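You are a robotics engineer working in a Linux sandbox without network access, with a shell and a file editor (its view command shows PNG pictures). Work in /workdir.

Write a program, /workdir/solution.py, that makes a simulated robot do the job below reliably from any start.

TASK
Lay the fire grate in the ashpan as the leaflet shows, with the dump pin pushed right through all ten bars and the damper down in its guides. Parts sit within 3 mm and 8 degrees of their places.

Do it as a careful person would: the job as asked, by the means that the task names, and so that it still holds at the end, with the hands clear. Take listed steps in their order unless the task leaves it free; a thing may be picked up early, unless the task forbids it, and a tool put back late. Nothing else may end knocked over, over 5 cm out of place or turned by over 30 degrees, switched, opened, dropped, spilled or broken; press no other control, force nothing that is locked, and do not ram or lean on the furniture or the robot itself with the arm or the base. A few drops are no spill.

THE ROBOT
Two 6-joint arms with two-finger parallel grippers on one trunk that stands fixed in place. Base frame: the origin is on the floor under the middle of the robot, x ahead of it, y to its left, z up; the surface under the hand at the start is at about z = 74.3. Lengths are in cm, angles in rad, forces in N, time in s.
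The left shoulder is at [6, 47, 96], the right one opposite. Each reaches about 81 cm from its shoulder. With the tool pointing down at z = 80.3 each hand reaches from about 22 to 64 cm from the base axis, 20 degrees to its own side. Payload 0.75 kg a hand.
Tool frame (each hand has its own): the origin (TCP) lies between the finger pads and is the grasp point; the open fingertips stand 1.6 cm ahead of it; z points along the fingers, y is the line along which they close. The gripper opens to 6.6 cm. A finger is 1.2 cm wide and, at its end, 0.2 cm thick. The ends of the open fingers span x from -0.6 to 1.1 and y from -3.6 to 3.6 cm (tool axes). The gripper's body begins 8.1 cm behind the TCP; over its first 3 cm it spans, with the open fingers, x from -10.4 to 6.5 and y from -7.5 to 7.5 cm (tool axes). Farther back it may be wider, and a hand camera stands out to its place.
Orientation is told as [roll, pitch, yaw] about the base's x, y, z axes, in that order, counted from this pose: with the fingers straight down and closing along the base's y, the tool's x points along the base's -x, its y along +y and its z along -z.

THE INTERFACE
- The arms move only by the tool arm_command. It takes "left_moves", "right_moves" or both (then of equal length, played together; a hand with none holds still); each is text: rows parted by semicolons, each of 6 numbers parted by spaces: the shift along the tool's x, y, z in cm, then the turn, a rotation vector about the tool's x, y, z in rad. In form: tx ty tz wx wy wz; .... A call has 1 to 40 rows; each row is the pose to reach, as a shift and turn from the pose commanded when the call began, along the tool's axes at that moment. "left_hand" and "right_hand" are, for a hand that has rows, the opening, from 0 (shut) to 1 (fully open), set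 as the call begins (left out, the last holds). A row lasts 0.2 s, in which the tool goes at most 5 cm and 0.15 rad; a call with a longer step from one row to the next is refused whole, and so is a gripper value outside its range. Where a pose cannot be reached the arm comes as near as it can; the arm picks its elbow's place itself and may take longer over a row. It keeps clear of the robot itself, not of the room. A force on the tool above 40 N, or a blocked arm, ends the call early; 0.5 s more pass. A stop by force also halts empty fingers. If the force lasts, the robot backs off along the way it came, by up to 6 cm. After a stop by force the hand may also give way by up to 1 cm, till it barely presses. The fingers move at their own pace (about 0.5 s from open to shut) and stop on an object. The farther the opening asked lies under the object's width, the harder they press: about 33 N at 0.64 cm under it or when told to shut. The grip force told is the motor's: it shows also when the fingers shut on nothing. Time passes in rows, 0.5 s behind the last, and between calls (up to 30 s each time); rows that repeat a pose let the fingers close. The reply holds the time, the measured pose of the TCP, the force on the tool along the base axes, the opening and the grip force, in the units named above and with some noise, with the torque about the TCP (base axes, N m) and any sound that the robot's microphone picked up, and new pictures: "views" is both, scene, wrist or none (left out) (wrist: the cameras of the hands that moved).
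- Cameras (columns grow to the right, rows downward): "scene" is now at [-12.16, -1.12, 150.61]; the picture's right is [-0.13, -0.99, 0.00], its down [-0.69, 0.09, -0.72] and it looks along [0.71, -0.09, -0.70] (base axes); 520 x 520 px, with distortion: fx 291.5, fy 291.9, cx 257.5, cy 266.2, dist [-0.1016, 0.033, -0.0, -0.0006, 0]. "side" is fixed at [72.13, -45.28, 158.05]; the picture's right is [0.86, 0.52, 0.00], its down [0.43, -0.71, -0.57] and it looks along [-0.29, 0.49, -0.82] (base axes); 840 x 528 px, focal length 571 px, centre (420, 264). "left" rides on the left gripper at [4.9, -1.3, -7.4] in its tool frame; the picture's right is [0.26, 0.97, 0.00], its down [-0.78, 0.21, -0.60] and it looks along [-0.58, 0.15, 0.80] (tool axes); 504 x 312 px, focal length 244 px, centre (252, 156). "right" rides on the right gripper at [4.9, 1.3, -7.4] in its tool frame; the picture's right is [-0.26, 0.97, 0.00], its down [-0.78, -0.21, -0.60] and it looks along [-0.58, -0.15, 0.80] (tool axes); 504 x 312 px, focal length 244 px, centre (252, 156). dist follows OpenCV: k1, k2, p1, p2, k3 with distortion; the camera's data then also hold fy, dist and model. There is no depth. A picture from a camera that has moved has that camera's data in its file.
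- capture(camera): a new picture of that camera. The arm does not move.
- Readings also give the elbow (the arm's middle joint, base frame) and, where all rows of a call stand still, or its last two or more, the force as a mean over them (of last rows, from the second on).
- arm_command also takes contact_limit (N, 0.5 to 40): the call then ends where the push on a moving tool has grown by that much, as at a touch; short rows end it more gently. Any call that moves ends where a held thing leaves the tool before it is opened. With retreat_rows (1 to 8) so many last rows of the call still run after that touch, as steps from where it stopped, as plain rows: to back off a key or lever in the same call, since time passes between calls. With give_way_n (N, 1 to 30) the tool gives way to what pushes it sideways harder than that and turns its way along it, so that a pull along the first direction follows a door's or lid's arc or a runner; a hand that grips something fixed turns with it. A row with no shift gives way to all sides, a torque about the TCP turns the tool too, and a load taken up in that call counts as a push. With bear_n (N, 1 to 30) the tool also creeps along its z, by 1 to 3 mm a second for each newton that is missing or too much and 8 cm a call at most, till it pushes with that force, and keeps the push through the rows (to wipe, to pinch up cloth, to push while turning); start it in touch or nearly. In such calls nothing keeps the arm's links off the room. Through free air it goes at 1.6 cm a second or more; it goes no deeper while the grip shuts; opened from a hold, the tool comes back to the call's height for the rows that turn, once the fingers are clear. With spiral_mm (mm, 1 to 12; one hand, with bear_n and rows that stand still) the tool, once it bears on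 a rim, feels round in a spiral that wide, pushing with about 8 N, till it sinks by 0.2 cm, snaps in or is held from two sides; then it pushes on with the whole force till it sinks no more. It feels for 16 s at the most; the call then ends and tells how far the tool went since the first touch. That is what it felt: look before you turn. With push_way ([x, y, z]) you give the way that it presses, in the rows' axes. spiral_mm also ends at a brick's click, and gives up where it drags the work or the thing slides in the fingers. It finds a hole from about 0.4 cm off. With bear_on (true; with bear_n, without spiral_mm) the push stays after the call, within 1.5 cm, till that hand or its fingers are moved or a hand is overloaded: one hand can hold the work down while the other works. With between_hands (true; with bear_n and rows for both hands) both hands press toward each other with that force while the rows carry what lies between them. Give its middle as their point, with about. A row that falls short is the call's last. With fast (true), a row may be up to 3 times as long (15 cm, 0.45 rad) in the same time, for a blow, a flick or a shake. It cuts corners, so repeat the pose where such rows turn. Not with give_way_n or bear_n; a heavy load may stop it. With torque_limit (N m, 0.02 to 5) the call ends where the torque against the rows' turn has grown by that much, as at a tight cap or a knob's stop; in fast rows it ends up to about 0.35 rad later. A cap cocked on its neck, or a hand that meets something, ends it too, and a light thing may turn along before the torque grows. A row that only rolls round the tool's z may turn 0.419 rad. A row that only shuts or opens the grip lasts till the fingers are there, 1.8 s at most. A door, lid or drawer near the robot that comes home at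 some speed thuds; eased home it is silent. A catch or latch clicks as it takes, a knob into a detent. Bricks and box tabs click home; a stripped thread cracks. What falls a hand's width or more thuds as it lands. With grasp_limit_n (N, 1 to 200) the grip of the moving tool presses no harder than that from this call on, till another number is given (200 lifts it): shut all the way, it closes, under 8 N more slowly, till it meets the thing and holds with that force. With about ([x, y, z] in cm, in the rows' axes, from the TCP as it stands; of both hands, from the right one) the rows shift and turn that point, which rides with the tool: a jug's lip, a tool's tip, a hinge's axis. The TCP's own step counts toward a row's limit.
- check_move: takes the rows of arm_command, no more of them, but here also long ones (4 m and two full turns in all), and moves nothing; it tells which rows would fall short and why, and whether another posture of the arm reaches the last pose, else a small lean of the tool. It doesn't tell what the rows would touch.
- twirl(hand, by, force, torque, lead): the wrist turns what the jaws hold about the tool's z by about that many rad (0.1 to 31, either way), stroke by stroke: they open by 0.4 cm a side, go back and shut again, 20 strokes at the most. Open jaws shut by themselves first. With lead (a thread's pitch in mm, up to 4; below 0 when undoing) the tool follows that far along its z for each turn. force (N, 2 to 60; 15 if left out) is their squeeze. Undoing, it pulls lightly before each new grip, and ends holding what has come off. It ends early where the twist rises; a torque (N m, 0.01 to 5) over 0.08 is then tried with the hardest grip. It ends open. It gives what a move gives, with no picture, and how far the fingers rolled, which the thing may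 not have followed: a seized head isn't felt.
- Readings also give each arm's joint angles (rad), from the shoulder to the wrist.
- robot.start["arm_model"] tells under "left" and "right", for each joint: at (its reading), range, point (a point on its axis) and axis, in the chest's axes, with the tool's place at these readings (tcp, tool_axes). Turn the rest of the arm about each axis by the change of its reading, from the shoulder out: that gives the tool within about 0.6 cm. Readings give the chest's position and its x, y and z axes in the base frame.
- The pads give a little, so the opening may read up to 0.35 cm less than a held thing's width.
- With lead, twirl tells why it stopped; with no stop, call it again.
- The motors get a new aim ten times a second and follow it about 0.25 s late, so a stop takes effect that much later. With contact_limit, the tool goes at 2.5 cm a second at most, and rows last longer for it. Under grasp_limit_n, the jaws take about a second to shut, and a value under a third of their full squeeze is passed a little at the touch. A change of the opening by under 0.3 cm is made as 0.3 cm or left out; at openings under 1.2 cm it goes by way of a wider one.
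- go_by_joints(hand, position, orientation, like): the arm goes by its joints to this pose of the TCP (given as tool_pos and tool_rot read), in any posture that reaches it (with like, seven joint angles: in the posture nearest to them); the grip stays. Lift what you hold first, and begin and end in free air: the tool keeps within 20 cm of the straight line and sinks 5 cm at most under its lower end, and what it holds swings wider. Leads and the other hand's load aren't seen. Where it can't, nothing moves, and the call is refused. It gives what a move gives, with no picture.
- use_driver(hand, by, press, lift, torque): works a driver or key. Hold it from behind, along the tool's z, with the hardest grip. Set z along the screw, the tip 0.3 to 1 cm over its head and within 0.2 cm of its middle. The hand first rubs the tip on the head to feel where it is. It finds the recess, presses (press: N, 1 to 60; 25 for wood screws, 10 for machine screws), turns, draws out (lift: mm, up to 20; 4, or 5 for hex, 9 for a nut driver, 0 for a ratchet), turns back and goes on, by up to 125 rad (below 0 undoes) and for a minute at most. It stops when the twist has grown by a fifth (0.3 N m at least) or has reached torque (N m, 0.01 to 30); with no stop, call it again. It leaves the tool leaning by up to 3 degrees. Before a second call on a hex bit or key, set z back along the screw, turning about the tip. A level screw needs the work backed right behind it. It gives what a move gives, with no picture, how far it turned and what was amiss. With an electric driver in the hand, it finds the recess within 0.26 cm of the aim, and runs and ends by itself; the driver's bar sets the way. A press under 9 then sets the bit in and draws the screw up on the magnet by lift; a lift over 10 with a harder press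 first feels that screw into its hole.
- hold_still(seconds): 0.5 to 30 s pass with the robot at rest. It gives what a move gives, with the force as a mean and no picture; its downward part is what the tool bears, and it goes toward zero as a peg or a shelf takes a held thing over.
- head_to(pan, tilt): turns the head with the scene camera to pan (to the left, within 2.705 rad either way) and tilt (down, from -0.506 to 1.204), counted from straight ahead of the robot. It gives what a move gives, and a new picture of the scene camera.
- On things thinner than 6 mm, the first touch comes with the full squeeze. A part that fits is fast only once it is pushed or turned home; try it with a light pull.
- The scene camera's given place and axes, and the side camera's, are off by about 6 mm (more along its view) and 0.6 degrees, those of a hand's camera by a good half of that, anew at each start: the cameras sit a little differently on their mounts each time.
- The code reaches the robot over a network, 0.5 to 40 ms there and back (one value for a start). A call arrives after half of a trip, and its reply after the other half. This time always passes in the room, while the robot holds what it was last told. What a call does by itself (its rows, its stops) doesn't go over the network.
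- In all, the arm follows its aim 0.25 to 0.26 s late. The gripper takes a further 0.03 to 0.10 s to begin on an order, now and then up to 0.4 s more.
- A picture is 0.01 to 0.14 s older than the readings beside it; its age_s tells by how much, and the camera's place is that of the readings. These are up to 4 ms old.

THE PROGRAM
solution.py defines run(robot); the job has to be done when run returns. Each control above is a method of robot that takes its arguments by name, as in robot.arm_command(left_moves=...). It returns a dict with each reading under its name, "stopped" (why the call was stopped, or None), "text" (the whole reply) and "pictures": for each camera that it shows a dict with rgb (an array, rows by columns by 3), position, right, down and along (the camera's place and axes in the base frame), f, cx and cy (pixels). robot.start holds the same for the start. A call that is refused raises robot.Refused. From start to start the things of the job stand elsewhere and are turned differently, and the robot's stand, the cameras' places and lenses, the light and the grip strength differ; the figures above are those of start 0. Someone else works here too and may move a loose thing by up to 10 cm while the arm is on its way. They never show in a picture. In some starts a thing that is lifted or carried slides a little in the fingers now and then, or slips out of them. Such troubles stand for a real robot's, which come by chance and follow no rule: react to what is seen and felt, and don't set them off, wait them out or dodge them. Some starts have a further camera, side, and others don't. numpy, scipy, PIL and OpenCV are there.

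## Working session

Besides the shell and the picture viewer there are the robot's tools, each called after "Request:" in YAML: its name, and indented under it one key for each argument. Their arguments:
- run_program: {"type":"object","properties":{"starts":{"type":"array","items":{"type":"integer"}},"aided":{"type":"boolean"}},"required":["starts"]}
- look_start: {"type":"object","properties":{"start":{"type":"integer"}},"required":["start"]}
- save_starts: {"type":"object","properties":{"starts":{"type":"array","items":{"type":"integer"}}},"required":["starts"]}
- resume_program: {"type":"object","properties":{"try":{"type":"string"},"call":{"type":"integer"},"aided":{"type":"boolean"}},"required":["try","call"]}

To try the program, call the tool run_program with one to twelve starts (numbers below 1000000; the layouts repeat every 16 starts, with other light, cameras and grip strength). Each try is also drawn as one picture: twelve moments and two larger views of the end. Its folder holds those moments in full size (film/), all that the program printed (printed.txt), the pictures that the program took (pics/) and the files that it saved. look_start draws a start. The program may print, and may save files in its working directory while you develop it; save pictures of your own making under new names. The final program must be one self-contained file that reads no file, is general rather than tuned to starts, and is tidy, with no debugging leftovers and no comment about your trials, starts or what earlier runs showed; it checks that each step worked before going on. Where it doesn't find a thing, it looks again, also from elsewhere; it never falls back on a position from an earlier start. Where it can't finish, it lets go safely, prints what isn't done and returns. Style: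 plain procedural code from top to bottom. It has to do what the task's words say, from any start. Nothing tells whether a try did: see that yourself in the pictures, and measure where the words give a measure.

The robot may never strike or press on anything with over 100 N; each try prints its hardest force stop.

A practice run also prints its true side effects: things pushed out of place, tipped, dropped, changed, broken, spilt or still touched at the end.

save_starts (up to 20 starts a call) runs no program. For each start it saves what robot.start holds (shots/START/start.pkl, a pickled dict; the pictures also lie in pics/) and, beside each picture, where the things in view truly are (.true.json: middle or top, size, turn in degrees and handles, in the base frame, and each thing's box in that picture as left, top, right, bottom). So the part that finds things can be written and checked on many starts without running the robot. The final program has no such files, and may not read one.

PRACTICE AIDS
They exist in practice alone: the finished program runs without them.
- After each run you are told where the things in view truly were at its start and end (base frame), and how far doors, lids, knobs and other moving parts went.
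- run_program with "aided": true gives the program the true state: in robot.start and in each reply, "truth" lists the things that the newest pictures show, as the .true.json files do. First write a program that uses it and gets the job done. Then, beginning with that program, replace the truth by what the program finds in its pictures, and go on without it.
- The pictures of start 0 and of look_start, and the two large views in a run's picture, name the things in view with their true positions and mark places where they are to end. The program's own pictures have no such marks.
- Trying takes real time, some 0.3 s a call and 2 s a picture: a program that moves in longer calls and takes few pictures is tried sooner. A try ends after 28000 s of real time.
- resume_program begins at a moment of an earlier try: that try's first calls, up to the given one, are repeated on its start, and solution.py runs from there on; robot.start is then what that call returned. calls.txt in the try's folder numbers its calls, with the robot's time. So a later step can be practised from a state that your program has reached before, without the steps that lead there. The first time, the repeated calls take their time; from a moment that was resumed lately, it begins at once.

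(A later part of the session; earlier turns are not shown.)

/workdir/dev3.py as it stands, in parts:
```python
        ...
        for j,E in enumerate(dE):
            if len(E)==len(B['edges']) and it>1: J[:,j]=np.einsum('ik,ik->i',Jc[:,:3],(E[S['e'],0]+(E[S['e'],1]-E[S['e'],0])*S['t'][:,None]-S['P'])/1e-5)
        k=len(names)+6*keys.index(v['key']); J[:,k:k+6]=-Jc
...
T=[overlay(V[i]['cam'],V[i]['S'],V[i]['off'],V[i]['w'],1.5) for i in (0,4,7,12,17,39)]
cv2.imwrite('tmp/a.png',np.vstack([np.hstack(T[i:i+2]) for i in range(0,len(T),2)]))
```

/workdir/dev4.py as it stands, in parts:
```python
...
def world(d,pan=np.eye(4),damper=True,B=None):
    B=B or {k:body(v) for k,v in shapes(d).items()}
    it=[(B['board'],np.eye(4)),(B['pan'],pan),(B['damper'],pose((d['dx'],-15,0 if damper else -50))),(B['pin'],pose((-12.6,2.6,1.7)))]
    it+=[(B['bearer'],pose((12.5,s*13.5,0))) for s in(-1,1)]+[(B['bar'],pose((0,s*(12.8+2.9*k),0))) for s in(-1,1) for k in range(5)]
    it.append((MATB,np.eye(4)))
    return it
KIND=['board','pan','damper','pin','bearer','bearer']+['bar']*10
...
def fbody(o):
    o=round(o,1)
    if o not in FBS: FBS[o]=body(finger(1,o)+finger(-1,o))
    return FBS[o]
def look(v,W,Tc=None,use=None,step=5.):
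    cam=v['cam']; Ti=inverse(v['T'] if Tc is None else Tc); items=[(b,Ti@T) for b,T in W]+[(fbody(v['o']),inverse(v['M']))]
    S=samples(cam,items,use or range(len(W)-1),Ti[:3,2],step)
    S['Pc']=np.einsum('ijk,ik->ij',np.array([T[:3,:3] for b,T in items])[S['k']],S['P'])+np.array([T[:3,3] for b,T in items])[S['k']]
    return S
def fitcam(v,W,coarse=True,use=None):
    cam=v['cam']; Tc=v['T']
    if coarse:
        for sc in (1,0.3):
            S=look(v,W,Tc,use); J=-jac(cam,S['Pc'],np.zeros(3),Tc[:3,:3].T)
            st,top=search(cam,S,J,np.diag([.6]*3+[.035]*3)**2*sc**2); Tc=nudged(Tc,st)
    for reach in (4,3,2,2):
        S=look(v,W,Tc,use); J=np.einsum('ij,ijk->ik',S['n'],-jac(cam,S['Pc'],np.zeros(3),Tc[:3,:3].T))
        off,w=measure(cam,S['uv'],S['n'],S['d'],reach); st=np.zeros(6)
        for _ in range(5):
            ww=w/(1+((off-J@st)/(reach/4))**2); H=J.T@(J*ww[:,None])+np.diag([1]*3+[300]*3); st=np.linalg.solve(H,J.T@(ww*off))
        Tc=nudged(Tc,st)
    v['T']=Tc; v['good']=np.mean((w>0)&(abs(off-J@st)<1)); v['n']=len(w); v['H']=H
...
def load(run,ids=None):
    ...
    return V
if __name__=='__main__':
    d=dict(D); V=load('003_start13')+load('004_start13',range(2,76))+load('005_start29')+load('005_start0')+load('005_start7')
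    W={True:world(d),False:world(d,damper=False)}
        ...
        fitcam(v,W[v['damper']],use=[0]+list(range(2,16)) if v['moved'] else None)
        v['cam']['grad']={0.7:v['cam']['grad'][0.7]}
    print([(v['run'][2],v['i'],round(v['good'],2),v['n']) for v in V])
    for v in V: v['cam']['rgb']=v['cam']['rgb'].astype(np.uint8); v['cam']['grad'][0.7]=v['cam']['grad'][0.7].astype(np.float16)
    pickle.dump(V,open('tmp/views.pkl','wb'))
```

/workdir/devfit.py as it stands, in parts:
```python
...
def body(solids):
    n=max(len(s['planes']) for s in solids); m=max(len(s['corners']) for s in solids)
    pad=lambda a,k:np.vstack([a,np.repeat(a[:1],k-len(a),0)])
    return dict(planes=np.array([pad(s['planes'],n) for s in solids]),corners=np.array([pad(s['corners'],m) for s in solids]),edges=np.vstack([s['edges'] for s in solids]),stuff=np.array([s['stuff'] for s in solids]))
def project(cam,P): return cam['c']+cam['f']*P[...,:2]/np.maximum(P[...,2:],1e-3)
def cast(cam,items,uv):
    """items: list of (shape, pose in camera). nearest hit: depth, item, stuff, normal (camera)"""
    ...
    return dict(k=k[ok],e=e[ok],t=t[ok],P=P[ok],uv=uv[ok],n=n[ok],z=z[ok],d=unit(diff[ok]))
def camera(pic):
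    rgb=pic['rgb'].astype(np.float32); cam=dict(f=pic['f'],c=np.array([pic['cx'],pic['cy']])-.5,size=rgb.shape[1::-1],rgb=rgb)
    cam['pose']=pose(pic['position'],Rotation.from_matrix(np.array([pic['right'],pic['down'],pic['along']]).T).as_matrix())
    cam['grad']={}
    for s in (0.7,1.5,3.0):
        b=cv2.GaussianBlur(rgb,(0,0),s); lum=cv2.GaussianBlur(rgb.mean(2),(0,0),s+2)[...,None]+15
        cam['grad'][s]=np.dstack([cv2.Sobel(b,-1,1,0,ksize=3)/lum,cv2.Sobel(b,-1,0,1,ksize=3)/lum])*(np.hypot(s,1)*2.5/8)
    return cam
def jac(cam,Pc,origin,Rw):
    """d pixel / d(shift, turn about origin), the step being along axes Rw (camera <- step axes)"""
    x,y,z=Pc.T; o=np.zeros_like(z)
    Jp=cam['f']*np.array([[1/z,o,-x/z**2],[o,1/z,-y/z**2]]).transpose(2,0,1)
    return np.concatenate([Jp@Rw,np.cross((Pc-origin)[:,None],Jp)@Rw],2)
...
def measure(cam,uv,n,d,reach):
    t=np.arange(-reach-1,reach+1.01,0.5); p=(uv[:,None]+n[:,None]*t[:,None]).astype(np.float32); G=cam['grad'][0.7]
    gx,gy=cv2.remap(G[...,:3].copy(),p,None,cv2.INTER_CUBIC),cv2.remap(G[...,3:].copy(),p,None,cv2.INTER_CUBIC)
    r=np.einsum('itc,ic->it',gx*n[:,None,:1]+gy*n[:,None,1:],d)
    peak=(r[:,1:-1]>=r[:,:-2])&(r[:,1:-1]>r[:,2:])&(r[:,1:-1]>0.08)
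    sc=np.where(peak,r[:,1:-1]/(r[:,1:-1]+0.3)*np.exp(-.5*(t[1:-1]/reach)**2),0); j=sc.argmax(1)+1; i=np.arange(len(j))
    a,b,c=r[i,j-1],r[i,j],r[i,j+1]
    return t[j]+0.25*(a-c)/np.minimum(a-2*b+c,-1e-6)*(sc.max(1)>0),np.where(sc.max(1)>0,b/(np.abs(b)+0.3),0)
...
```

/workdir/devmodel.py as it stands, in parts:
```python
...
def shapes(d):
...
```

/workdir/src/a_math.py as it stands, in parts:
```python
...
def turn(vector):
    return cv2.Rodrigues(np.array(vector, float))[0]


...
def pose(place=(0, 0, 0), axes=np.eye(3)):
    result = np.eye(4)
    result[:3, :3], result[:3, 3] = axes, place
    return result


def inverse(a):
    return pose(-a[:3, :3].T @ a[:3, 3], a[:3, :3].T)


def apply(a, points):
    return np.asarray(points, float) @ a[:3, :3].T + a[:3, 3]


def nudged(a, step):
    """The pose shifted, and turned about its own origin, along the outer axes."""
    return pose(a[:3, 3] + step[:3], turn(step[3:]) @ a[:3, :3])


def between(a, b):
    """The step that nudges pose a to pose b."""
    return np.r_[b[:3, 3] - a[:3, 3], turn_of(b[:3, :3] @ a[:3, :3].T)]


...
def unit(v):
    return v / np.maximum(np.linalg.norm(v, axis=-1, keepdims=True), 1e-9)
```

```bash
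cd /workdir && python3 - <<'E'
s=open('devfit.py').read()
a=s.index("    cam['grad']={}"); b=s.index("    return cam\ndef jac")
s=s[:a]+"    cam['rgb']=pic['rgb']; cam['grad']=Grad(pic['rgb'])\n"+s[b:]
s=s.replace("def camera(pic):","""CACHE={}
class Grad:
    def __init__(self,rgb): self.rgb=rgb
    def __getitem__(self,s):
        k=(id(self.rgb),s)
        if k not in CACHE:
            if len(CACHE)>40: CACHE.clear()
            rgb=self.rgb.astype(np.float32); b=cv2.GaussianBlur(rgb,(0,0),s); lum=cv2.GaussianBlur(rgb.mean(2),(0,0),s+2)[...,None]+15
            CACHE[k]=self.rgb,(np.dstack([cv2.Sobel(b,-1,1,0,ksize=3)/lum,cv2.Sobel(b,-1,0,1,ksize=3)/lum])*(np.hypot(s,1)*2.5/8)).astype(np.float32)
        return CACHE[k][1]
def camera(pic):""")
open('devfit.py','w').write(s)
s=open('dev4.py').read()
s=s.replace("        v['cam']['grad']={0.7:v['cam']['grad'][0.7]}\n","")
s=s.replace("    for v in V: v['cam']['rgb']=v['cam']['rgb'].astype(np.uint8); v['cam']['grad'][0.7]=v['cam']['grad'][0.7].astype(np.float16)\n","")
open('dev4.py','w').write(s)
E
time python3 dev4.py | sed 's/np.float64//g'
```

```text
Traceback (most recent call last):
  File "/workdir/dev4.py", line 70, in <module>
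    fitcam(v,W[v['damper']],use=[0]+list(range(2,16)) if v['moved'] else None)
    ~~~~~~^^^^^^^^^^^^^^^^^^^^^^^^^^^^^^^^^^^^^^^^^^^^^^^^^^^^^^^^^^^^^^^^^^^^
  File "/workdir/dev4.py", line 28, in fitcam
    st,top=search(cam,S,J,np.diag([.6]*3+[.035]*3)**2*sc**2); Tc=nudged(Tc,st)
           ~~~~~~^^^^^^^^^^^^^^^^^^^^^^^^^^^^^^^^^^^^^^^^^^^
  File "/workdir/devfit.py", line 78, in search
    p=uv+np.einsum('ijk,mk->mij',JL,Z.astype(np.float32),optimize=True); g=cv2.remap(cam['grad'][s][...,:3].copy(),p.astype(np.float32),None,cv2.INTER_LINEAR),cv2.remap(cam['grad'][s][...,3:].copy(),p.astype(np.float32),None,cv2.INTER_LINEAR)
                                                                           ~~~~~~~~~^^^^^^^^^^^^^^^^^^^^^^^^^^^^^^^^^^^^^^^^^^^^^^^^^^^^^^^^^^^^^^^^^^^^^^^^^^
cv2.error: OpenCV(4.12.0) /io/opencv/modules/imgproc/src/imgwarp.cpp:1703: error: (-215:Assertion failed) !_map1.empty() in function 'remap'


real	0m5.065s
user	0m7.594s
sys	0m0.392s
```

```bash
cd /workdir && python3 - <<'E'
s=open('dev4.py').read()
s=s.replace("    cam=v['cam']; Tc=v['T']\n","    cam=v['cam']; Tc=v['T']; v['good']=v['n']=0\n    if len(look(v,W,Tc,use)['k'])<80: return\n")
open('dev4.py','w').write(s)
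E
time python3 dev4.py | sed 's/np.float64//g'
```

```text
[('3', 1, (0.74), 728), ('3', 2, (0.73), 931), ('3', 3, (0.57), 947), ('3', 4, (0.75), 652), ('3', 5, (0.76), 695), ('3', 6, (0.68), 620), ('3', 7, (0.61), 948), ('3', 8, (0.73), 797), ('3', 9, (0.64), 911), ('3', 10, (0.59), 622), ('3', 11, (0.69), 371), ('3', 12, (0.8), 125), ('3', 13, (0.71), 350), ('3', 14, 0, 0), ('3', 15, 0, 0), ('3', 16, (0.62), 934), ('3', 17, (0.6), 1037), ('3', 18, (0.78), 551), ('3', 19, (0.62), 1205), ('3', 20, (0.61), 714), ('3', 21, (0.63), 621), ('3', 22, (0.62), 788), ('3', 23, (0.77), 498), ('3', 24, (0.65), 264), ('3', 25, (0.73), 692), ('3', 26, (0.76), 776), ('3', 27, (0.76), 711), ('3', 28, (0.75), 1015), ('3', 29, (0.64), 1146), ('3', 30, (0.65), 685), ('3', 31, (0.75), 435), ('3', 33, (0.68), 480), ('3', 34, (0.68), 324), ('4', 2, (0.77), 662), ('4', 3, (0.68), 820), ('4', 4, (0.63), 726), ('4', 5, (0.46), 483), ('4', 6, (0.61), 795), ('4', 7, (0.71), 808), ('4', 8, (0.65), 980), ('4', 9, (0.53), 673), ('4', 10, (0.57), 376), ('4', 11, (0.55), 426), ('4', 12, (0.57), 640), ('4', 13, (0.72), 506), ('4', 14, (0.67), 490), ('4', 15, (0.77), 501), ('4', 16, (0.61), 441), ('4', 17, (0.52), 192), ('4', 18, (0.72), 260), ('4', 19, (0.69), 369), ('4', 20, (0.72), 304), ('4', 21, 0, 0), ('4', 22, 0, 0), ('4', 23, (0.71), 435), ('4', 24, (0.74), 458), ('4', 25, (0.77), 715), ('4', 26, (0.74), 713), ('4', 27, (0.57), 564), ('4', 28, (0.52), 323), ('4', 29, (0.49), 351), ('4', 30, (0.55), 323), ('4', 31, (0.62), 323), ('4', 32, (0.68), 411), ('4', 33, (0.74), 303), ('4', 34, (0.84), 262), ('4', 35, (0.57), 359), ('4', 36, (0.88), 234), ('4', 37, (0.69), 566), ('4', 38, (0.59), 288), ('4', 39, (0.8), 554), ('4', 40, (0.8), 611), ('4', 41, (0.86), 404), ('4', 42, (0.57), 266), ('4', 43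, (0.7), 345), ('4', 44, (0.78), 530), ('4', 45, (0.72), 654), ('4', 46, (0.58), 552), ('4', 47, (0.56), 493), ('4', 48, (0.59), 491), ('4', 49, (0.6), 551), ('4', 50, (0.77), 491), ('4', 51, (0.79), 452), ('4', 52, (0.83), 540), ('4', 53, (0.59), 443), ('4', 54, (0.58), 142), ('4', 55, (0.64), 428), ('4', 56, (0.66), 420), ('4', 57, (0.73), 342), ('4', 58, 0, 0), ('4', 59, 0, 0), ('4', 60, (0.74), 444), ('4', 61, (0.75), 513), ('4', 62, (0.75), 754), ('4', 63, (0.75), 752), ('4', 64, (0.69), 643), ('4', 65, (0.64), 415), ('4', 66, (0.58), 471), ('4', 67, (0.67), 366), ('4', 68, (0.59), 390), ('4', 69, (0.6), 384), ('4', 70, (0.63), 263), ('4', 71, (0.63), 316), ('4', 72, (0.52), 412), ('4', 73, (0.67), 196), ('4', 74, (0.74), 515), ('4', 75, (0.68), 313), ('5', 4, (0.68), 514), ('5', 5, (0.75), 786), ('5', 6, (0.78), 762), ('5', 7, (0.73), 735), ('5', 8, (0.66), 939), ('5', 9, (0.8), 579), ('5', 10, (0.71), 636), ('5', 11, (0.68), 777), ('5', 12, (0.68), 919), ('5', 14, (0.78), 579), ('5', 15, (0.74), 829), ('5', 16, (0.8), 730), ('5', 17, (0.71), 784), ('5', 18, (0.75), 923), ('5', 19, (0.82), 640), ('5', 20, (0.71), 699), ('5', 21, (0.67), 885), ('5', 22, (0.67), 940), ('5', 4, (0.66), 406), ('5', 5, (0.69), 707), ('5', 6, (0.72), 737), ('5', 7, (0.66), 783), ('5', 8, (0.67), 774), ('5', 9, (0.74), 555), ('5', 10, (0.68), 752), ('5', 11, (0.62), 842), ('5', 12, (0.65), 872), ('5', 14, (0.74), 475), ('5', 15, (0.72), 792), ('5', 16, (0.8), 703), ('5', 17, (0.68), 737), ('5', 18, (0.72), 927), ('5', 19, (0.75), 613), ('5', 20, (0.69), 674), ('5', 21, (0.65), 830), ('5', 22, (0.66), 1006), ('5', 4, (0.71), 505), ('5', 5, (0.72), 744), ('5', 6, (0.77), 745), ('5', 7, (0.7), 789), ('5', 8, (0.68), 907), ('5', 9, (0.8), 629), ('5', 10, (0.72), 696), ('5', 11, (0.71), 867),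 ('5', 12, (0.64), 896), ('5', 14, (0.75), 522), ('5', 15, (0.69), 802), ('5', 16, (0.74), 726), ('5', 17, (0.69), 725), ('5', 18, (0.72), 956), ('5', 19, (0.76), 617), ('5', 20, (0.67), 620), ('5', 21, (0.67), 794), ('5', 22, (0.66), 994)]
real	0m43.645s
user	1m17.843s
sys	0m1.088s
```

```bash
cd /workdir && cat > dev5.py <<'E'
from dev4 import *
import os,json
V=[v for v in pickle.load(open('tmp/views.pkl','rb')) if v['n']>200]
d=dict(D); pan=np.eye(4)
if os.path.exists('tmp/ba.pkl'):
    d0,pan,Ts=pickle.load(open('tmp/ba.pkl','rb')); d.update({k:x for k,x in d0.items() if k in d and k not in sys.argv[2:]})
    for v,T in zip(V,Ts): v['T']=T
else:
    pan=pose((0,0,0))
V=V; names=list(d); N=len(names)+3
def panpose(x): return pose((x[0],x[1],0),turn([0,0,x[2]]))
for it,reach in enumerate(eval(sys.argv[1])):
    B={k:body(v) for k,v in shapes(d).items()}; dE=[]
    for n in names:
        S2={k:np.vstack([s['edges'] for s in v]) for k,v in shapes({**d,n:d[n]+1e-5}).items()}
        dE.append({k:(S2[k]-B[k]['edges'])/1e-5 for k in S2 if S2[k].shape==B[k]['edges'].shape and 0<np.abs(S2[k][:,:2]-B[k]['edges'][:,:2]).max()<1e-3})
    H=np.zeros((N,N)); g=np.zeros(N); keep=[]; stat={k:[0,0] for k in B}
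    for v in V:
        if v['run']=='004_start13' and 14<v['i']<24: keep.append(None); continue
        W=world(d,pan if v['moved'] else np.eye(4),v['damper'],B); S=look(v,W,step=4.); cam=v['cam']; R=v['T'][:3,:3]
        off,w=measure(cam,S['uv'],S['n'],S['d'],reach if not v['moved'] or it or os.path.exists('tmp/ba.pkl') else 12)
        Jc=np.einsum('ij,ijk->ik',S['n'],jac(cam,S['Pc'],np.zeros(3),R.T)); J=np.zeros((len(off),N)); kind=np.array(KIND)[S['k']]
        for j,E in enumerate(dE):
            for k,e in E.items():
                m=kind==k; t=S['t'][m,None]; J[m,j]=np.einsum('ik,ik->i',Jc[m,:3],e[S['e'][m],0]*(1-t)+e[S['e'][m],1]*t)
        m=kind=='damper'; J[m,names.index('dx')]=Jc[m,0]
        if v['moved']:
            m=kind=='pan'; J[m,-3:-1]=Jc[m,:2]; J[m,-1]=np.einsum('ik,ik->i',Jc[m,:3],np.cross(Z,S['P'][m]))
        for k in stat: stat[k][0]+=((w>0)&(abs(off)<1)&(kind==k)).sum(); stat[k][1]+=(kind==k).sum()
        ww=w/(1+(off/(reach/3))**2)*.1; Jc=-Jc
        Hc=np.linalg.inv(Jc.T@(Jc*ww[:,None])+np.diag([1]*3+[300]*3)); Hx=J.T@(Jc*ww[:,None]); gc=Jc.T@(ww*off)
        H+=J.T@(J*ww[:,None])-Hx@Hc@Hx.T; g+=J.T@(ww*off)-Hx@Hc@gc; keep.append((Hc,Hx,gc))
    for j,n in enumerate(names): H[j,j]+=1/.3**2; g[j]+=(D[n]-d[n])/.3**2
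    H[-3:,-3:]+=np.eye(3); st=np.linalg.solve(H,g)*1.3; sd=np.sqrt(np.diag(np.linalg.inv(H)))
    for j,n in enumerate(names): d[n]+=st[j]
    pan=nudged(pan,np.r_[st[-3:-1],0,0,0,st[-1]])
    for v,k in zip(V,keep):
        if k: v['T']=nudged(v['T'],k[0]@(1.3*k[2]-k[1].T@st))
    print(it,{k:round(float(a/b),2) for k,(a,b) in stat.items()},between(np.eye(4),pan),flush=True)
print(' '.join('%s=%.2f%s'%(n,d[n],'?' if sd[j]>.03 else '') for j,n in enumerate(names)))
pickle.dump((d,pan,[v['T'] for v in V]),open('tmp/ba.pkl','wb'))
E
rm -f tmp/ba.pkl; time python3 dev5.py "(8,8,6,6,6,4,4,4,3,3,3,2,2)"
```

```text
0 {'board': 0.62, 'pan': 0.41, 'bearer': 0.61, 'bar': 0.77, 'damper': 0.42, 'pin': 0.58} [-0.105 -0.365  0.     0.     0.    -0.023]
1 {'board': 0.71, 'pan': 0.58, 'bearer': 0.73, 'bar': 0.8, 'damper': 0.47, 'pin': 0.68} [-0.15  -0.707  0.     0.     0.    -0.038]
2 {'board': 0.75, 'pan': 0.66, 'bearer': 0.73, 'bar': 0.81, 'damper': 0.48, 'pin': 0.7} [-0.182 -0.917  0.     0.     0.    -0.044]
3 {'board': 0.77, 'pan': 0.74, 'bearer': 0.73, 'bar': 0.82, 'damper': 0.49, 'pin': 0.71} [-0.2   -1.058  0.     0.     0.    -0.044]
4 {'board': 0.78, 'pan': 0.8, 'bearer': 0.73, 'bar': 0.82, 'damper': 0.48, 'pin': 0.71} [-0.199 -1.077  0.     0.     0.    -0.044]
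5 {'board': 0.79, 'pan': 0.83, 'bearer': 0.74, 'bar': 0.82, 'damper': 0.49, 'pin': 0.73} [-0.2   -1.078  0.     0.     0.    -0.044]
6 {'board': 0.79, 'pan': 0.84, 'bearer': 0.75, 'bar': 0.82, 'damper': 0.51, 'pin': 0.72} [-0.197 -1.079  0.     0.     0.    -0.044]
7 {'board': 0.8, 'pan': 0.84, 'bearer': 0.75, 'bar': 0.82, 'damper': 0.53, 'pin': 0.73} [-0.197 -1.081  0.     0.     0.    -0.044]
8 {'board': 0.8, 'pan': 0.85, 'bearer': 0.75, 'bar': 0.82, 'damper': 0.58, 'pin': 0.73} [-0.199 -1.081  0.     0.     0.    -0.044]
9 {'board': 0.8, 'pan': 0.85, 'bearer': 0.75, 'bar': 0.82, 'damper': 0.61, 'pin': 0.73} [-0.2   -1.081  0.     0.     0.    -0.045]
10 {'board': 0.81, 'pan': 0.85, 'bearer': 0.75, 'bar': 0.82, 'damper': 0.62, 'pin': 0.73} [-0.201 -1.081  0.     0.     0.    -0.045]
11 {'board': 0.81, 'pan': 0.85, 'bearer': 0.76, 'bar': 0.82, 'damper': 0.62, 'pin': 0.73} [-0.203 -1.078  0.     0.     0.    -0.045]
12 {'board': 0.8, 'pan': 0.85, 'bearer': 0.76, 'bar': 0.82, 'damper': 0.63, 'pin': 0.73} [-0.204 -1.078  0.     0.     0.    -0.045]
px=6.76 py=8.99 pt=0.39 pte=0.39 ph=6.15 pf=0.49 earw=1.34 earh=6.97 earc=0.21? sx=4.02 sw=0.40 sz=3.35 sm=0.55? smz=-0.03 oy=5.29 oz=4.06 g0=6.08 g1=6.58 gh=4.34 l0=5.41 lh=3.90? lx=7.16? bl=8.50? bc=0.38? bcz=0.72? t0=1.30 t1=2.39 pitch=1.66 tw=0.32 tt=0.22 tc=0.07 ty=0.00? rb=0.29 rc=0.52 rcz=0.84? hx=4.01 hl=0.47 hi=0.46 ho=1.02 hh=0.76 Hy=5.96 Hl=0.85 Hi=0.84? Ho=0.85 Hh=1.04 dx=-11.60 dy=3.57? dl=0.34? di=0.17? do=0.78 dh=1.62? ny0=6.47 ny1=18.99 nl=0.57 ni=0.34 no=0.95 nh=1.96 nb=1.71? dt=0.00 dc=0.38? kz=2.74? kr=0.73 k0=0.74? k1=2.27? ks=0.25? pr=0.22 pk=0.79 pkl=1.69? pc=1.29?
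real	1m39.842s
user	2m55.536s
sys	0m1.252s
```

```bash
cd /workdir && cat > dev6.py <<'E'
# dev6.py x y z half n : rectified close-ups round a kit point, without and with the model
from dev4 import *
V=[v for v in pickle.load(open('tmp/views.pkl','rb')) if v['n']>200]
d=dict(D); d0,pan,Ts=pickle.load(open('tmp/ba.pkl','rb')); 
if os.environ.get('FIT'): d.update({k:x for k,x in d0.items() if k in d})
for v,T in zip(V,Ts): v['T']=T
B={k:body(v) for k,v in shapes(d).items()}
P0=np.array(list(map(float,sys.argv[1:4]))); half=float(sys.argv[4]); n=int(sys.argv[5]); C=[]
for v in V:
    if v['run']=='004_start13' and 14<v['i']<24: continue
    W=world(d,pan if v['moved'] else np.eye(4),v['damper'],B); P=apply(pan,P0) if v['moved'] and abs(P0[0])<8 and abs(P0[1])<10 else P0
    if P0[0]<-9 and P0[1]<-5 and not v['damper']: continue
    Ti=inverse(v['T']); Pc=apply(Ti,P); uv=project(v['cam'],Pc)
    if Pc[2]<3 or (uv<15).any() or (uv>np.array([504,312])-15).any(): continue
    dep,who,_,_=cast(v['cam'],[(b,Ti@T) for b,T in W]+[(fbody(v['o']),inverse(v['M']))],uv[None]+[[0,0],[8,0],[-8,0],[0,8],[0,-8]])
    if dep.min()<Pc[2]-2.5: continue
    C.append((np.linalg.norm(Pc),v,W,P))
C.sort(key=lambda c:c[0]); out=[]; dirs=[]
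for dist,v,W,P in C:
    z=unit(P-v['T'][:3,3])
    if any(z@u>0.97 for u in dirs): continue
    dirs.append(z); x=unit(np.cross(z,Z)); Rv=np.array([x,np.cross(z,x),z]).T; S=376; f=S/2/half*dist
    Kv=np.array([[f,0,S/2],[0,f,S/2],[0,0,1]]); cam=v['cam']; Kc=np.array([[cam['f'],0,cam['c'][0]],[0,cam['f'],cam['c'][1]],[0,0,1]]); Hm=Kv@Rv.T@v['T'][:3,:3]@np.linalg.inv(Kc)
    im=cv2.warpPerspective((255*(cam['rgb'][...,::-1]/255)**.7).astype(np.uint8),Hm,(S,S),flags=cv2.INTER_CUBIC); im2=im.copy()
    Sm=look(v,W,step=1.)
    for p in cv2.perspectiveTransform(Sm['uv'][None],Hm)[0]: cv2.circle(im2,tuple(int(round(c*16)) for c in p),14,(0,255,0),-1,cv2.LINE_AA,4)
    cv2.putText(im,'%s:%d %.0f %s'%(v['run'][2],v['i'],dist,z.round(1)),(3,14),0,0.45,(0,255,255)); out.append(np.vstack([im,im2]))
    if len(out)==n: break
while len(out)%4: out.append(out[0]*0)
cv2.imwrite(sys.argv[6] if len(sys.argv)>6 else 'tmp/a.png',np.vstack([np.hstack(out[i:i+4]) for i in range(0,len(out),4)]))
E
sed -i '2i import os' dev6.py; FIT=1 python3 dev6.py 1.5 -9 5.5 4.2 4 tmp/a.png;  FIT=1 python3 dev6.py 12.5 -6.5 2 3.5 4 tmp/b.png; python3 -c "
import cv2,numpy as np
cv2.imwrite('tmp/a.png',np.vstack([cv2.imread('tmp/a.png'),cv2.imread('tmp/b.png')]))"
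```

```text
(no output)
```

View /workdir/tmp/a.png

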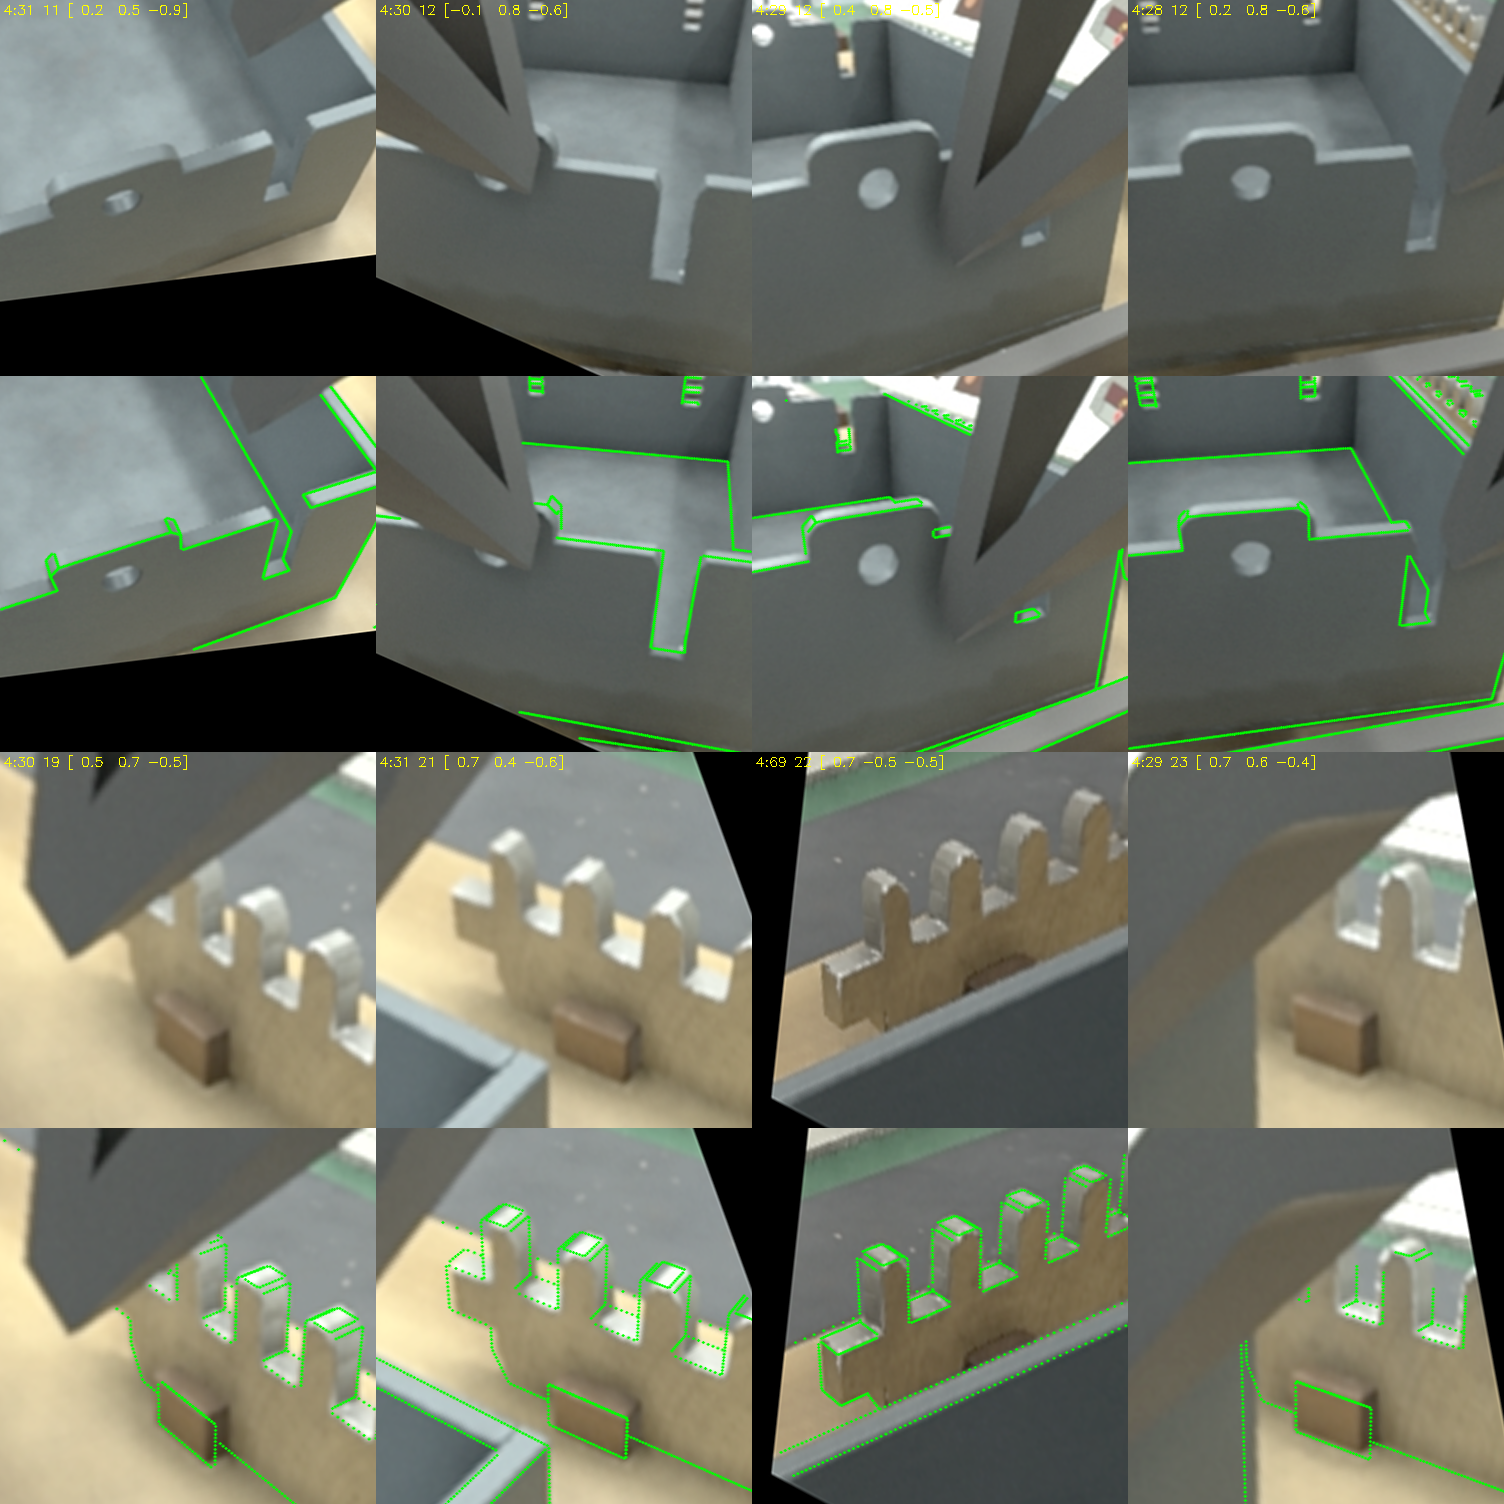

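```bash
cd /workdir && cat > dev7.py <<'E'
from dev4 import *
V=[v for v in pickle.load(open('tmp/views.pkl','rb')) if v['n']>200]
d0,pan,Ts=pickle.load(open('tmp/ba.pkl','rb')); 
for v,T in zip(V,Ts): v['T']=T
d={**D,**d0}; d.update(Hi=.33,smz=.4,dt=.15,tc=.3,tt=.12)
B={k:body(v) for k,v in shapes(d).items()}
def rect(axis,off,ur,zr,n,S,onpan=False,sign=1,refit=False):
    u,z=np.meshgrid(np.arange(ur[0],ur[1],1/S),np.arange(zr[1],zr[0],-1/S))
    P=np.stack([u,u*0+off,z],-1) if axis=='y' else np.stack([u*0+off,u,z],-1); N=(Y if axis=='y' else X)*sign; C=[]
    for v in V:
        if v['run']=='004_start13' and 14<v['i']<24: continue
        if axis=='x' and off<-9 and ur[0]<0 and not v['damper']: continue
        W=world(d,pan if v['moved'] else np.eye(4),v['damper'],B); Q=apply(pan,P) if onpan and v['moved'] else P
        Ti=inverse(v['T']); Pc=apply(Ti,Q[::S//2,::S//2].reshape(-1,3)); uv=project(v['cam'],Pc); c=v['T'][:3,3]-Q.mean((0,1))
        if c@N<=0 or Pc[:,2].min()<2: continue
        dep=cast(v['cam'],[(b,Ti@T) for b,T in W]+[(fbody(v['o']),inverse(v['M']))],uv)[0]
        vis=np.mean((dep>Pc[:,2]-1.)&(uv>0).all(1)&(uv<[504,312]).all(1))
        C.append((vis**3*(unit(c)@N)/np.linalg.norm(c),v,Q,W))
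    C.sort(key=lambda c:-c[0]); out=[]
    for _,v,Q,W in C[:n]:
        if onpan: fitcam(v,W,False,[1]); fitcam(v,W,False,[1])
        uv=project(v['cam'],apply(inverse(v['T']),Q)).astype(np.float32)
        im=cv2.remap((255*(v['cam']['rgb'][...,::-1]/255)**.7).astype(np.uint8),uv,None,cv2.INTER_CUBIC)
        for k in np.arange(np.ceil(ur[0]),ur[1],.5):
            x=int((k-ur[0])*S)
            for m in np.arange(np.ceil(zr[0]),zr[1],.5): cv2.circle(im,(x,int((zr[1]-m)*S)),1,(0,0,255) if k%1==0 and m%1==0 else (0,255,255),-1)
            if k%1==0: cv2.putText(im,'%d'%k,(x-5,12),0,0.4,(255,0,0))
        for m in np.arange(np.ceil(zr[0]),zr[1]): cv2.putText(im,'%d'%m,(0,int((zr[1]-m)*S)+4),0,0.4,(255,0,0))
        cv2.putText(im,'%s:%d'%(v['run'][2],v['i']),(20,im.shape[0]-5),0,.45,(0,255,0)); out.append(im)
    return np.hstack(out)
def stack(rows,f='tmp/a.png'):
    w=max(r.shape[1] for r in rows); cv2.imwrite(f,np.vstack([np.pad(r,((0,2),(0,w-r.shape[1]),(0,0))) for r in rows]))
if __name__=='__main__':
    stack([rect('y',-9,(-2,6),(2.5,7.5),3,62,True,-1),rect('x',12.2,(-10,-3.5),(-.5,4.5),4,58,False,-1),rect('y',-24.85,(-7,1),(-.5,3),3,62,False,-1),rect('x',-6.2,(-26,-20),(-.5,3),4,62,False,-1)])
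E
python3 dev7.py
```

```text
(no output)
```

View /workdir/tmp/a.png

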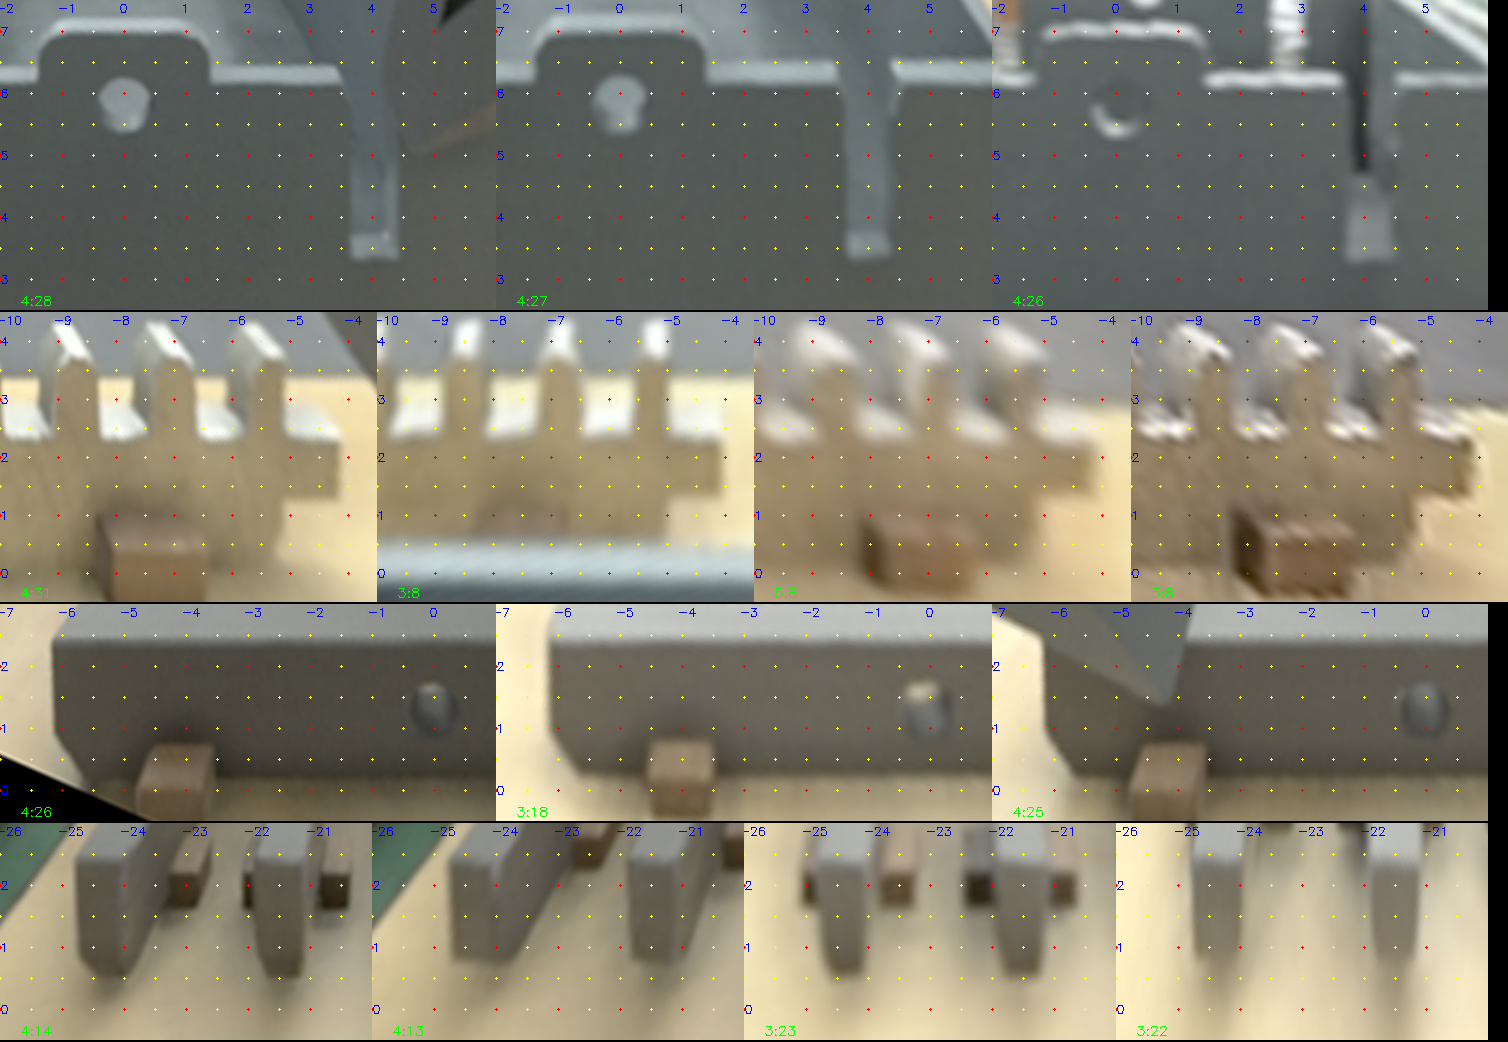

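```bash
cd /workdir && python3 - <<'E'
from dev7 import *
stack([rect('x',-11.75,(-22,-8),(-.5,5),3,36,False,-1),rect('x',-7.5,(-9.5,-3),(-.5,6.5),4,56,True,-1),rect('y',-21,(-15,-9),(-.5,5),4,60,False,-1)],'tmp/b.png')
E
FIT=1 python3 dev6.py -7.2 -6 3 3 4 tmp/c.png;  python3 -c "
import cv2,numpy as np
a=cv2.imread('tmp/b.png');c=cv2.imread('tmp/c.png')
cv2.imwrite('tmp/a.png',np.vstack([a[:,:1504],c]))"
```

```text
(no output)
```

View /workdir/tmp/a.png

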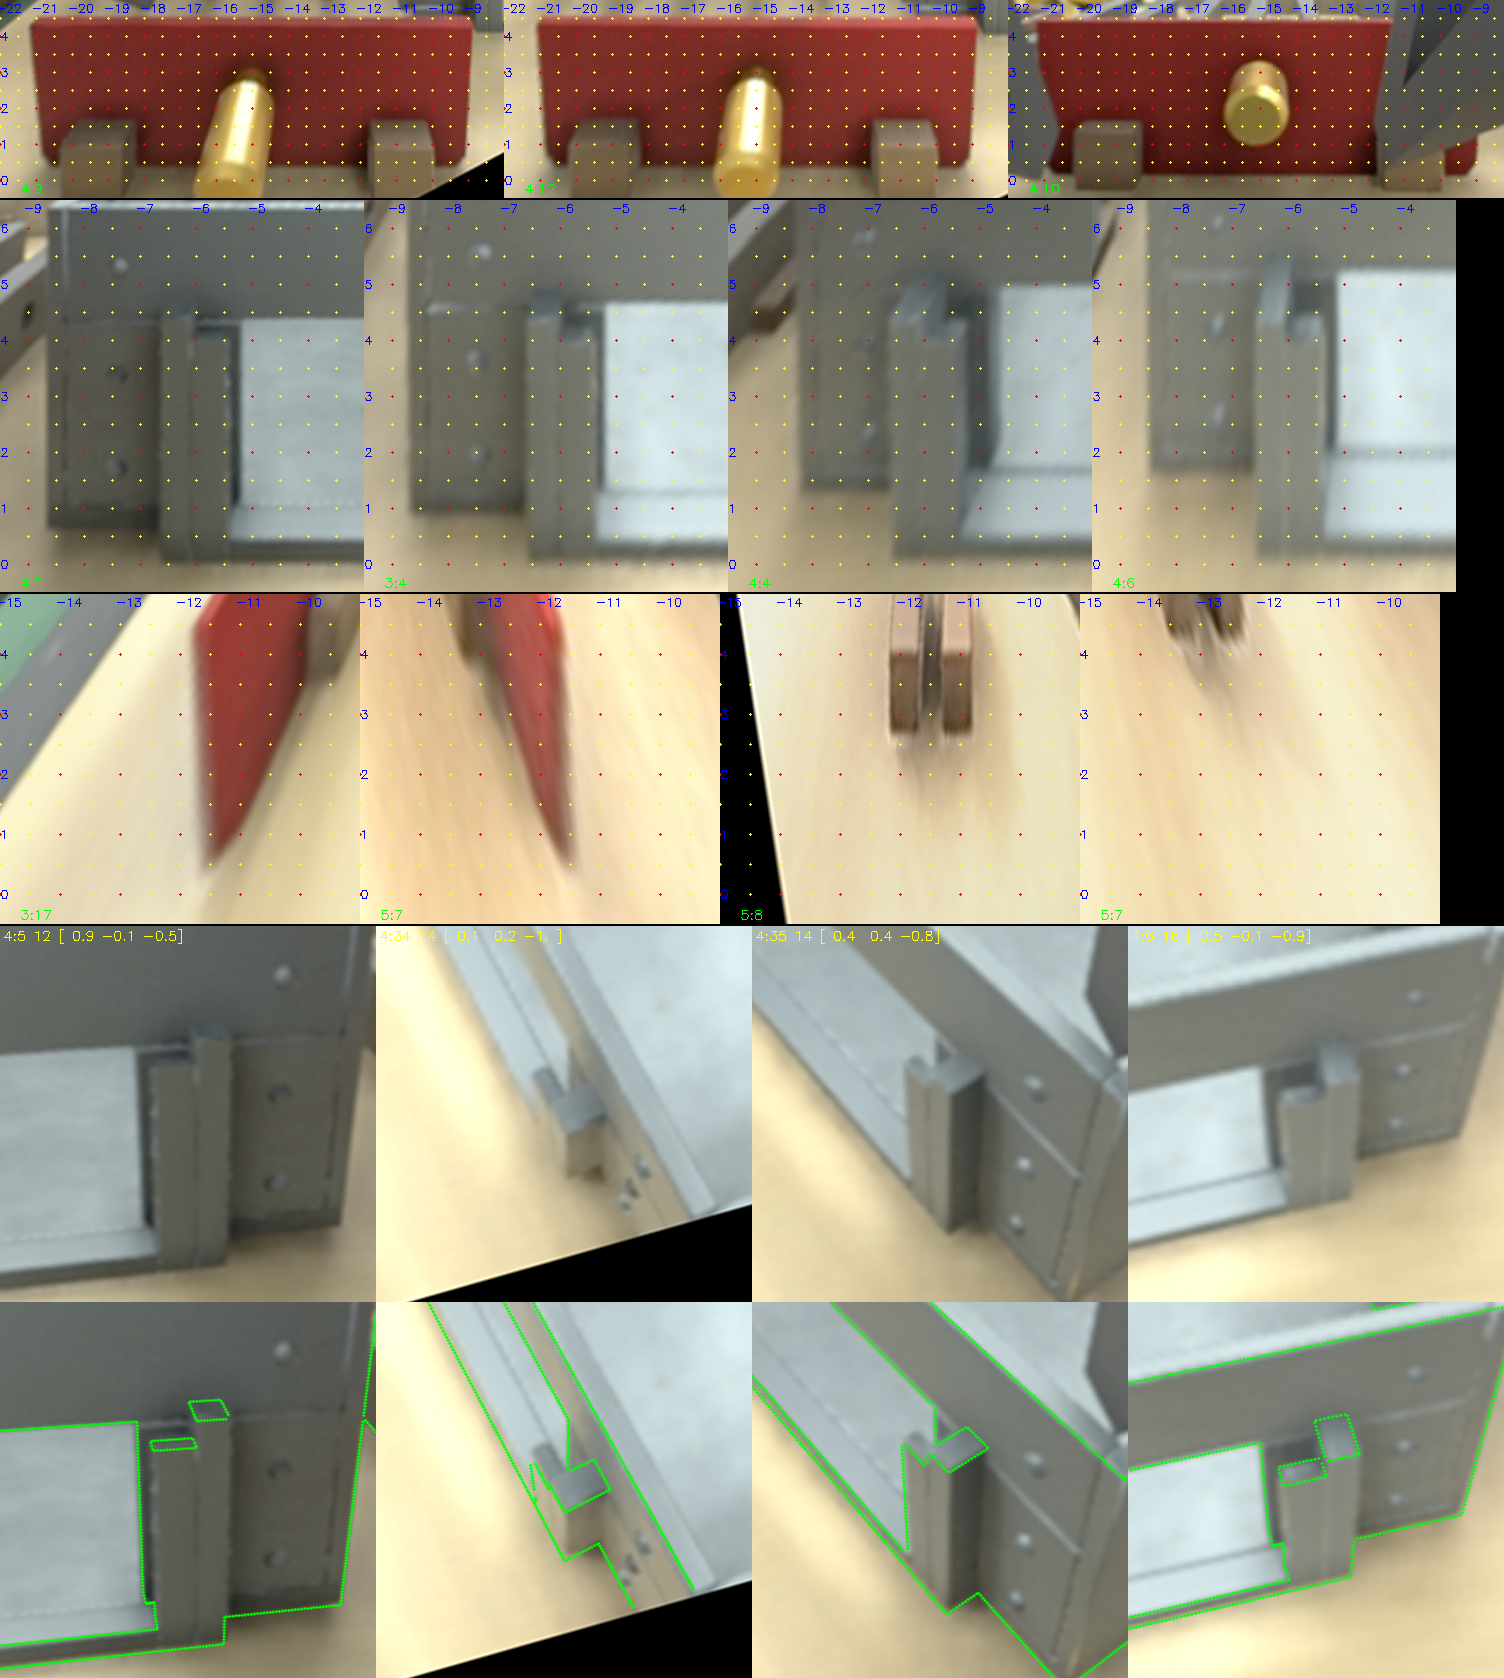

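```bash
cd /workdir && python3 - <<'E'
import pickle
d,pan,Ts=pickle.load(open('tmp/ba.pkl','rb'))
d.update(Hi=.33,Ho=.9,smz=.5,dt=.15,tc=.45,tt=.12,tw=.34,earc=.35,earw=1.4,ph=6.2,sw=.36,sx=4.0,dy=4.0,dl=.8,di=.19,do=.7,dh=1.5,kz=2.85,kr=.8,lx=7.2,lh=4.0,bl=8.4,dc=.4,bc=.35)
pickle.dump((d,pan,Ts),open('tmp/ba.pkl','wb'))
s=open('dev5.py').read()
s=s.replace("names=list(d);","names=[n for n in d if n not in 'Hi smz dt tc tt earc di lx dc ks ty sm'.split()];").replace("(D[n]-d[n])/.3**2","0")
open('dev5.py','w').write(s)
s=open('dev4.py').read()
s=s.replace("pose((d['dx'],-15,0 if damper else -50))","pose((d['dx'],-15,0 if damper else -50),turn([0,-.035,0]))")
open('dev4.py','w').write(s)
E
time python3 dev5.py "(4,4,3,3,3,2,2,2)" | tail -2
```

```text
7 {'board': 0.81, 'pan': 0.84, 'bearer': 0.77, 'bar': 0.82, 'damper': 0.66, 'pin': 0.72} [-0.21  -1.077  0.     0.     0.    -0.045]
px=6.76 py=8.99 pt=0.39 pte=0.38 ph=6.16 pf=0.49 earw=1.38 earh=6.98 sx=4.03 sw=0.38 sz=3.34 oy=5.29 oz=4.06 g0=6.07 g1=6.58 gh=4.35 l0=5.42 lh=3.95? bl=8.51? bc=0.40? bcz=0.72? t0=1.29 t1=2.39 pitch=1.66 tw=0.37 rb=0.29 rc=0.52 rcz=0.84? hx=4.01 hl=0.47 hi=0.46 ho=1.02 hh=0.76 Hy=6.02 Hl=0.76 Ho=0.87 Hh=1.08 dx=-11.54 dy=4.01 dl=0.77 do=0.77 dh=1.59 ny0=6.47 ny1=18.99 nl=0.57 ni=0.34 no=0.95 nh=1.96 nb=1.73? kz=2.80? kr=0.74 k0=0.71? k1=2.20? pr=0.22 pk=0.79 pkl=1.69? pc=1.86?
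real	0m56.554s
user	1m40.848s
sys	0m0.880s
```

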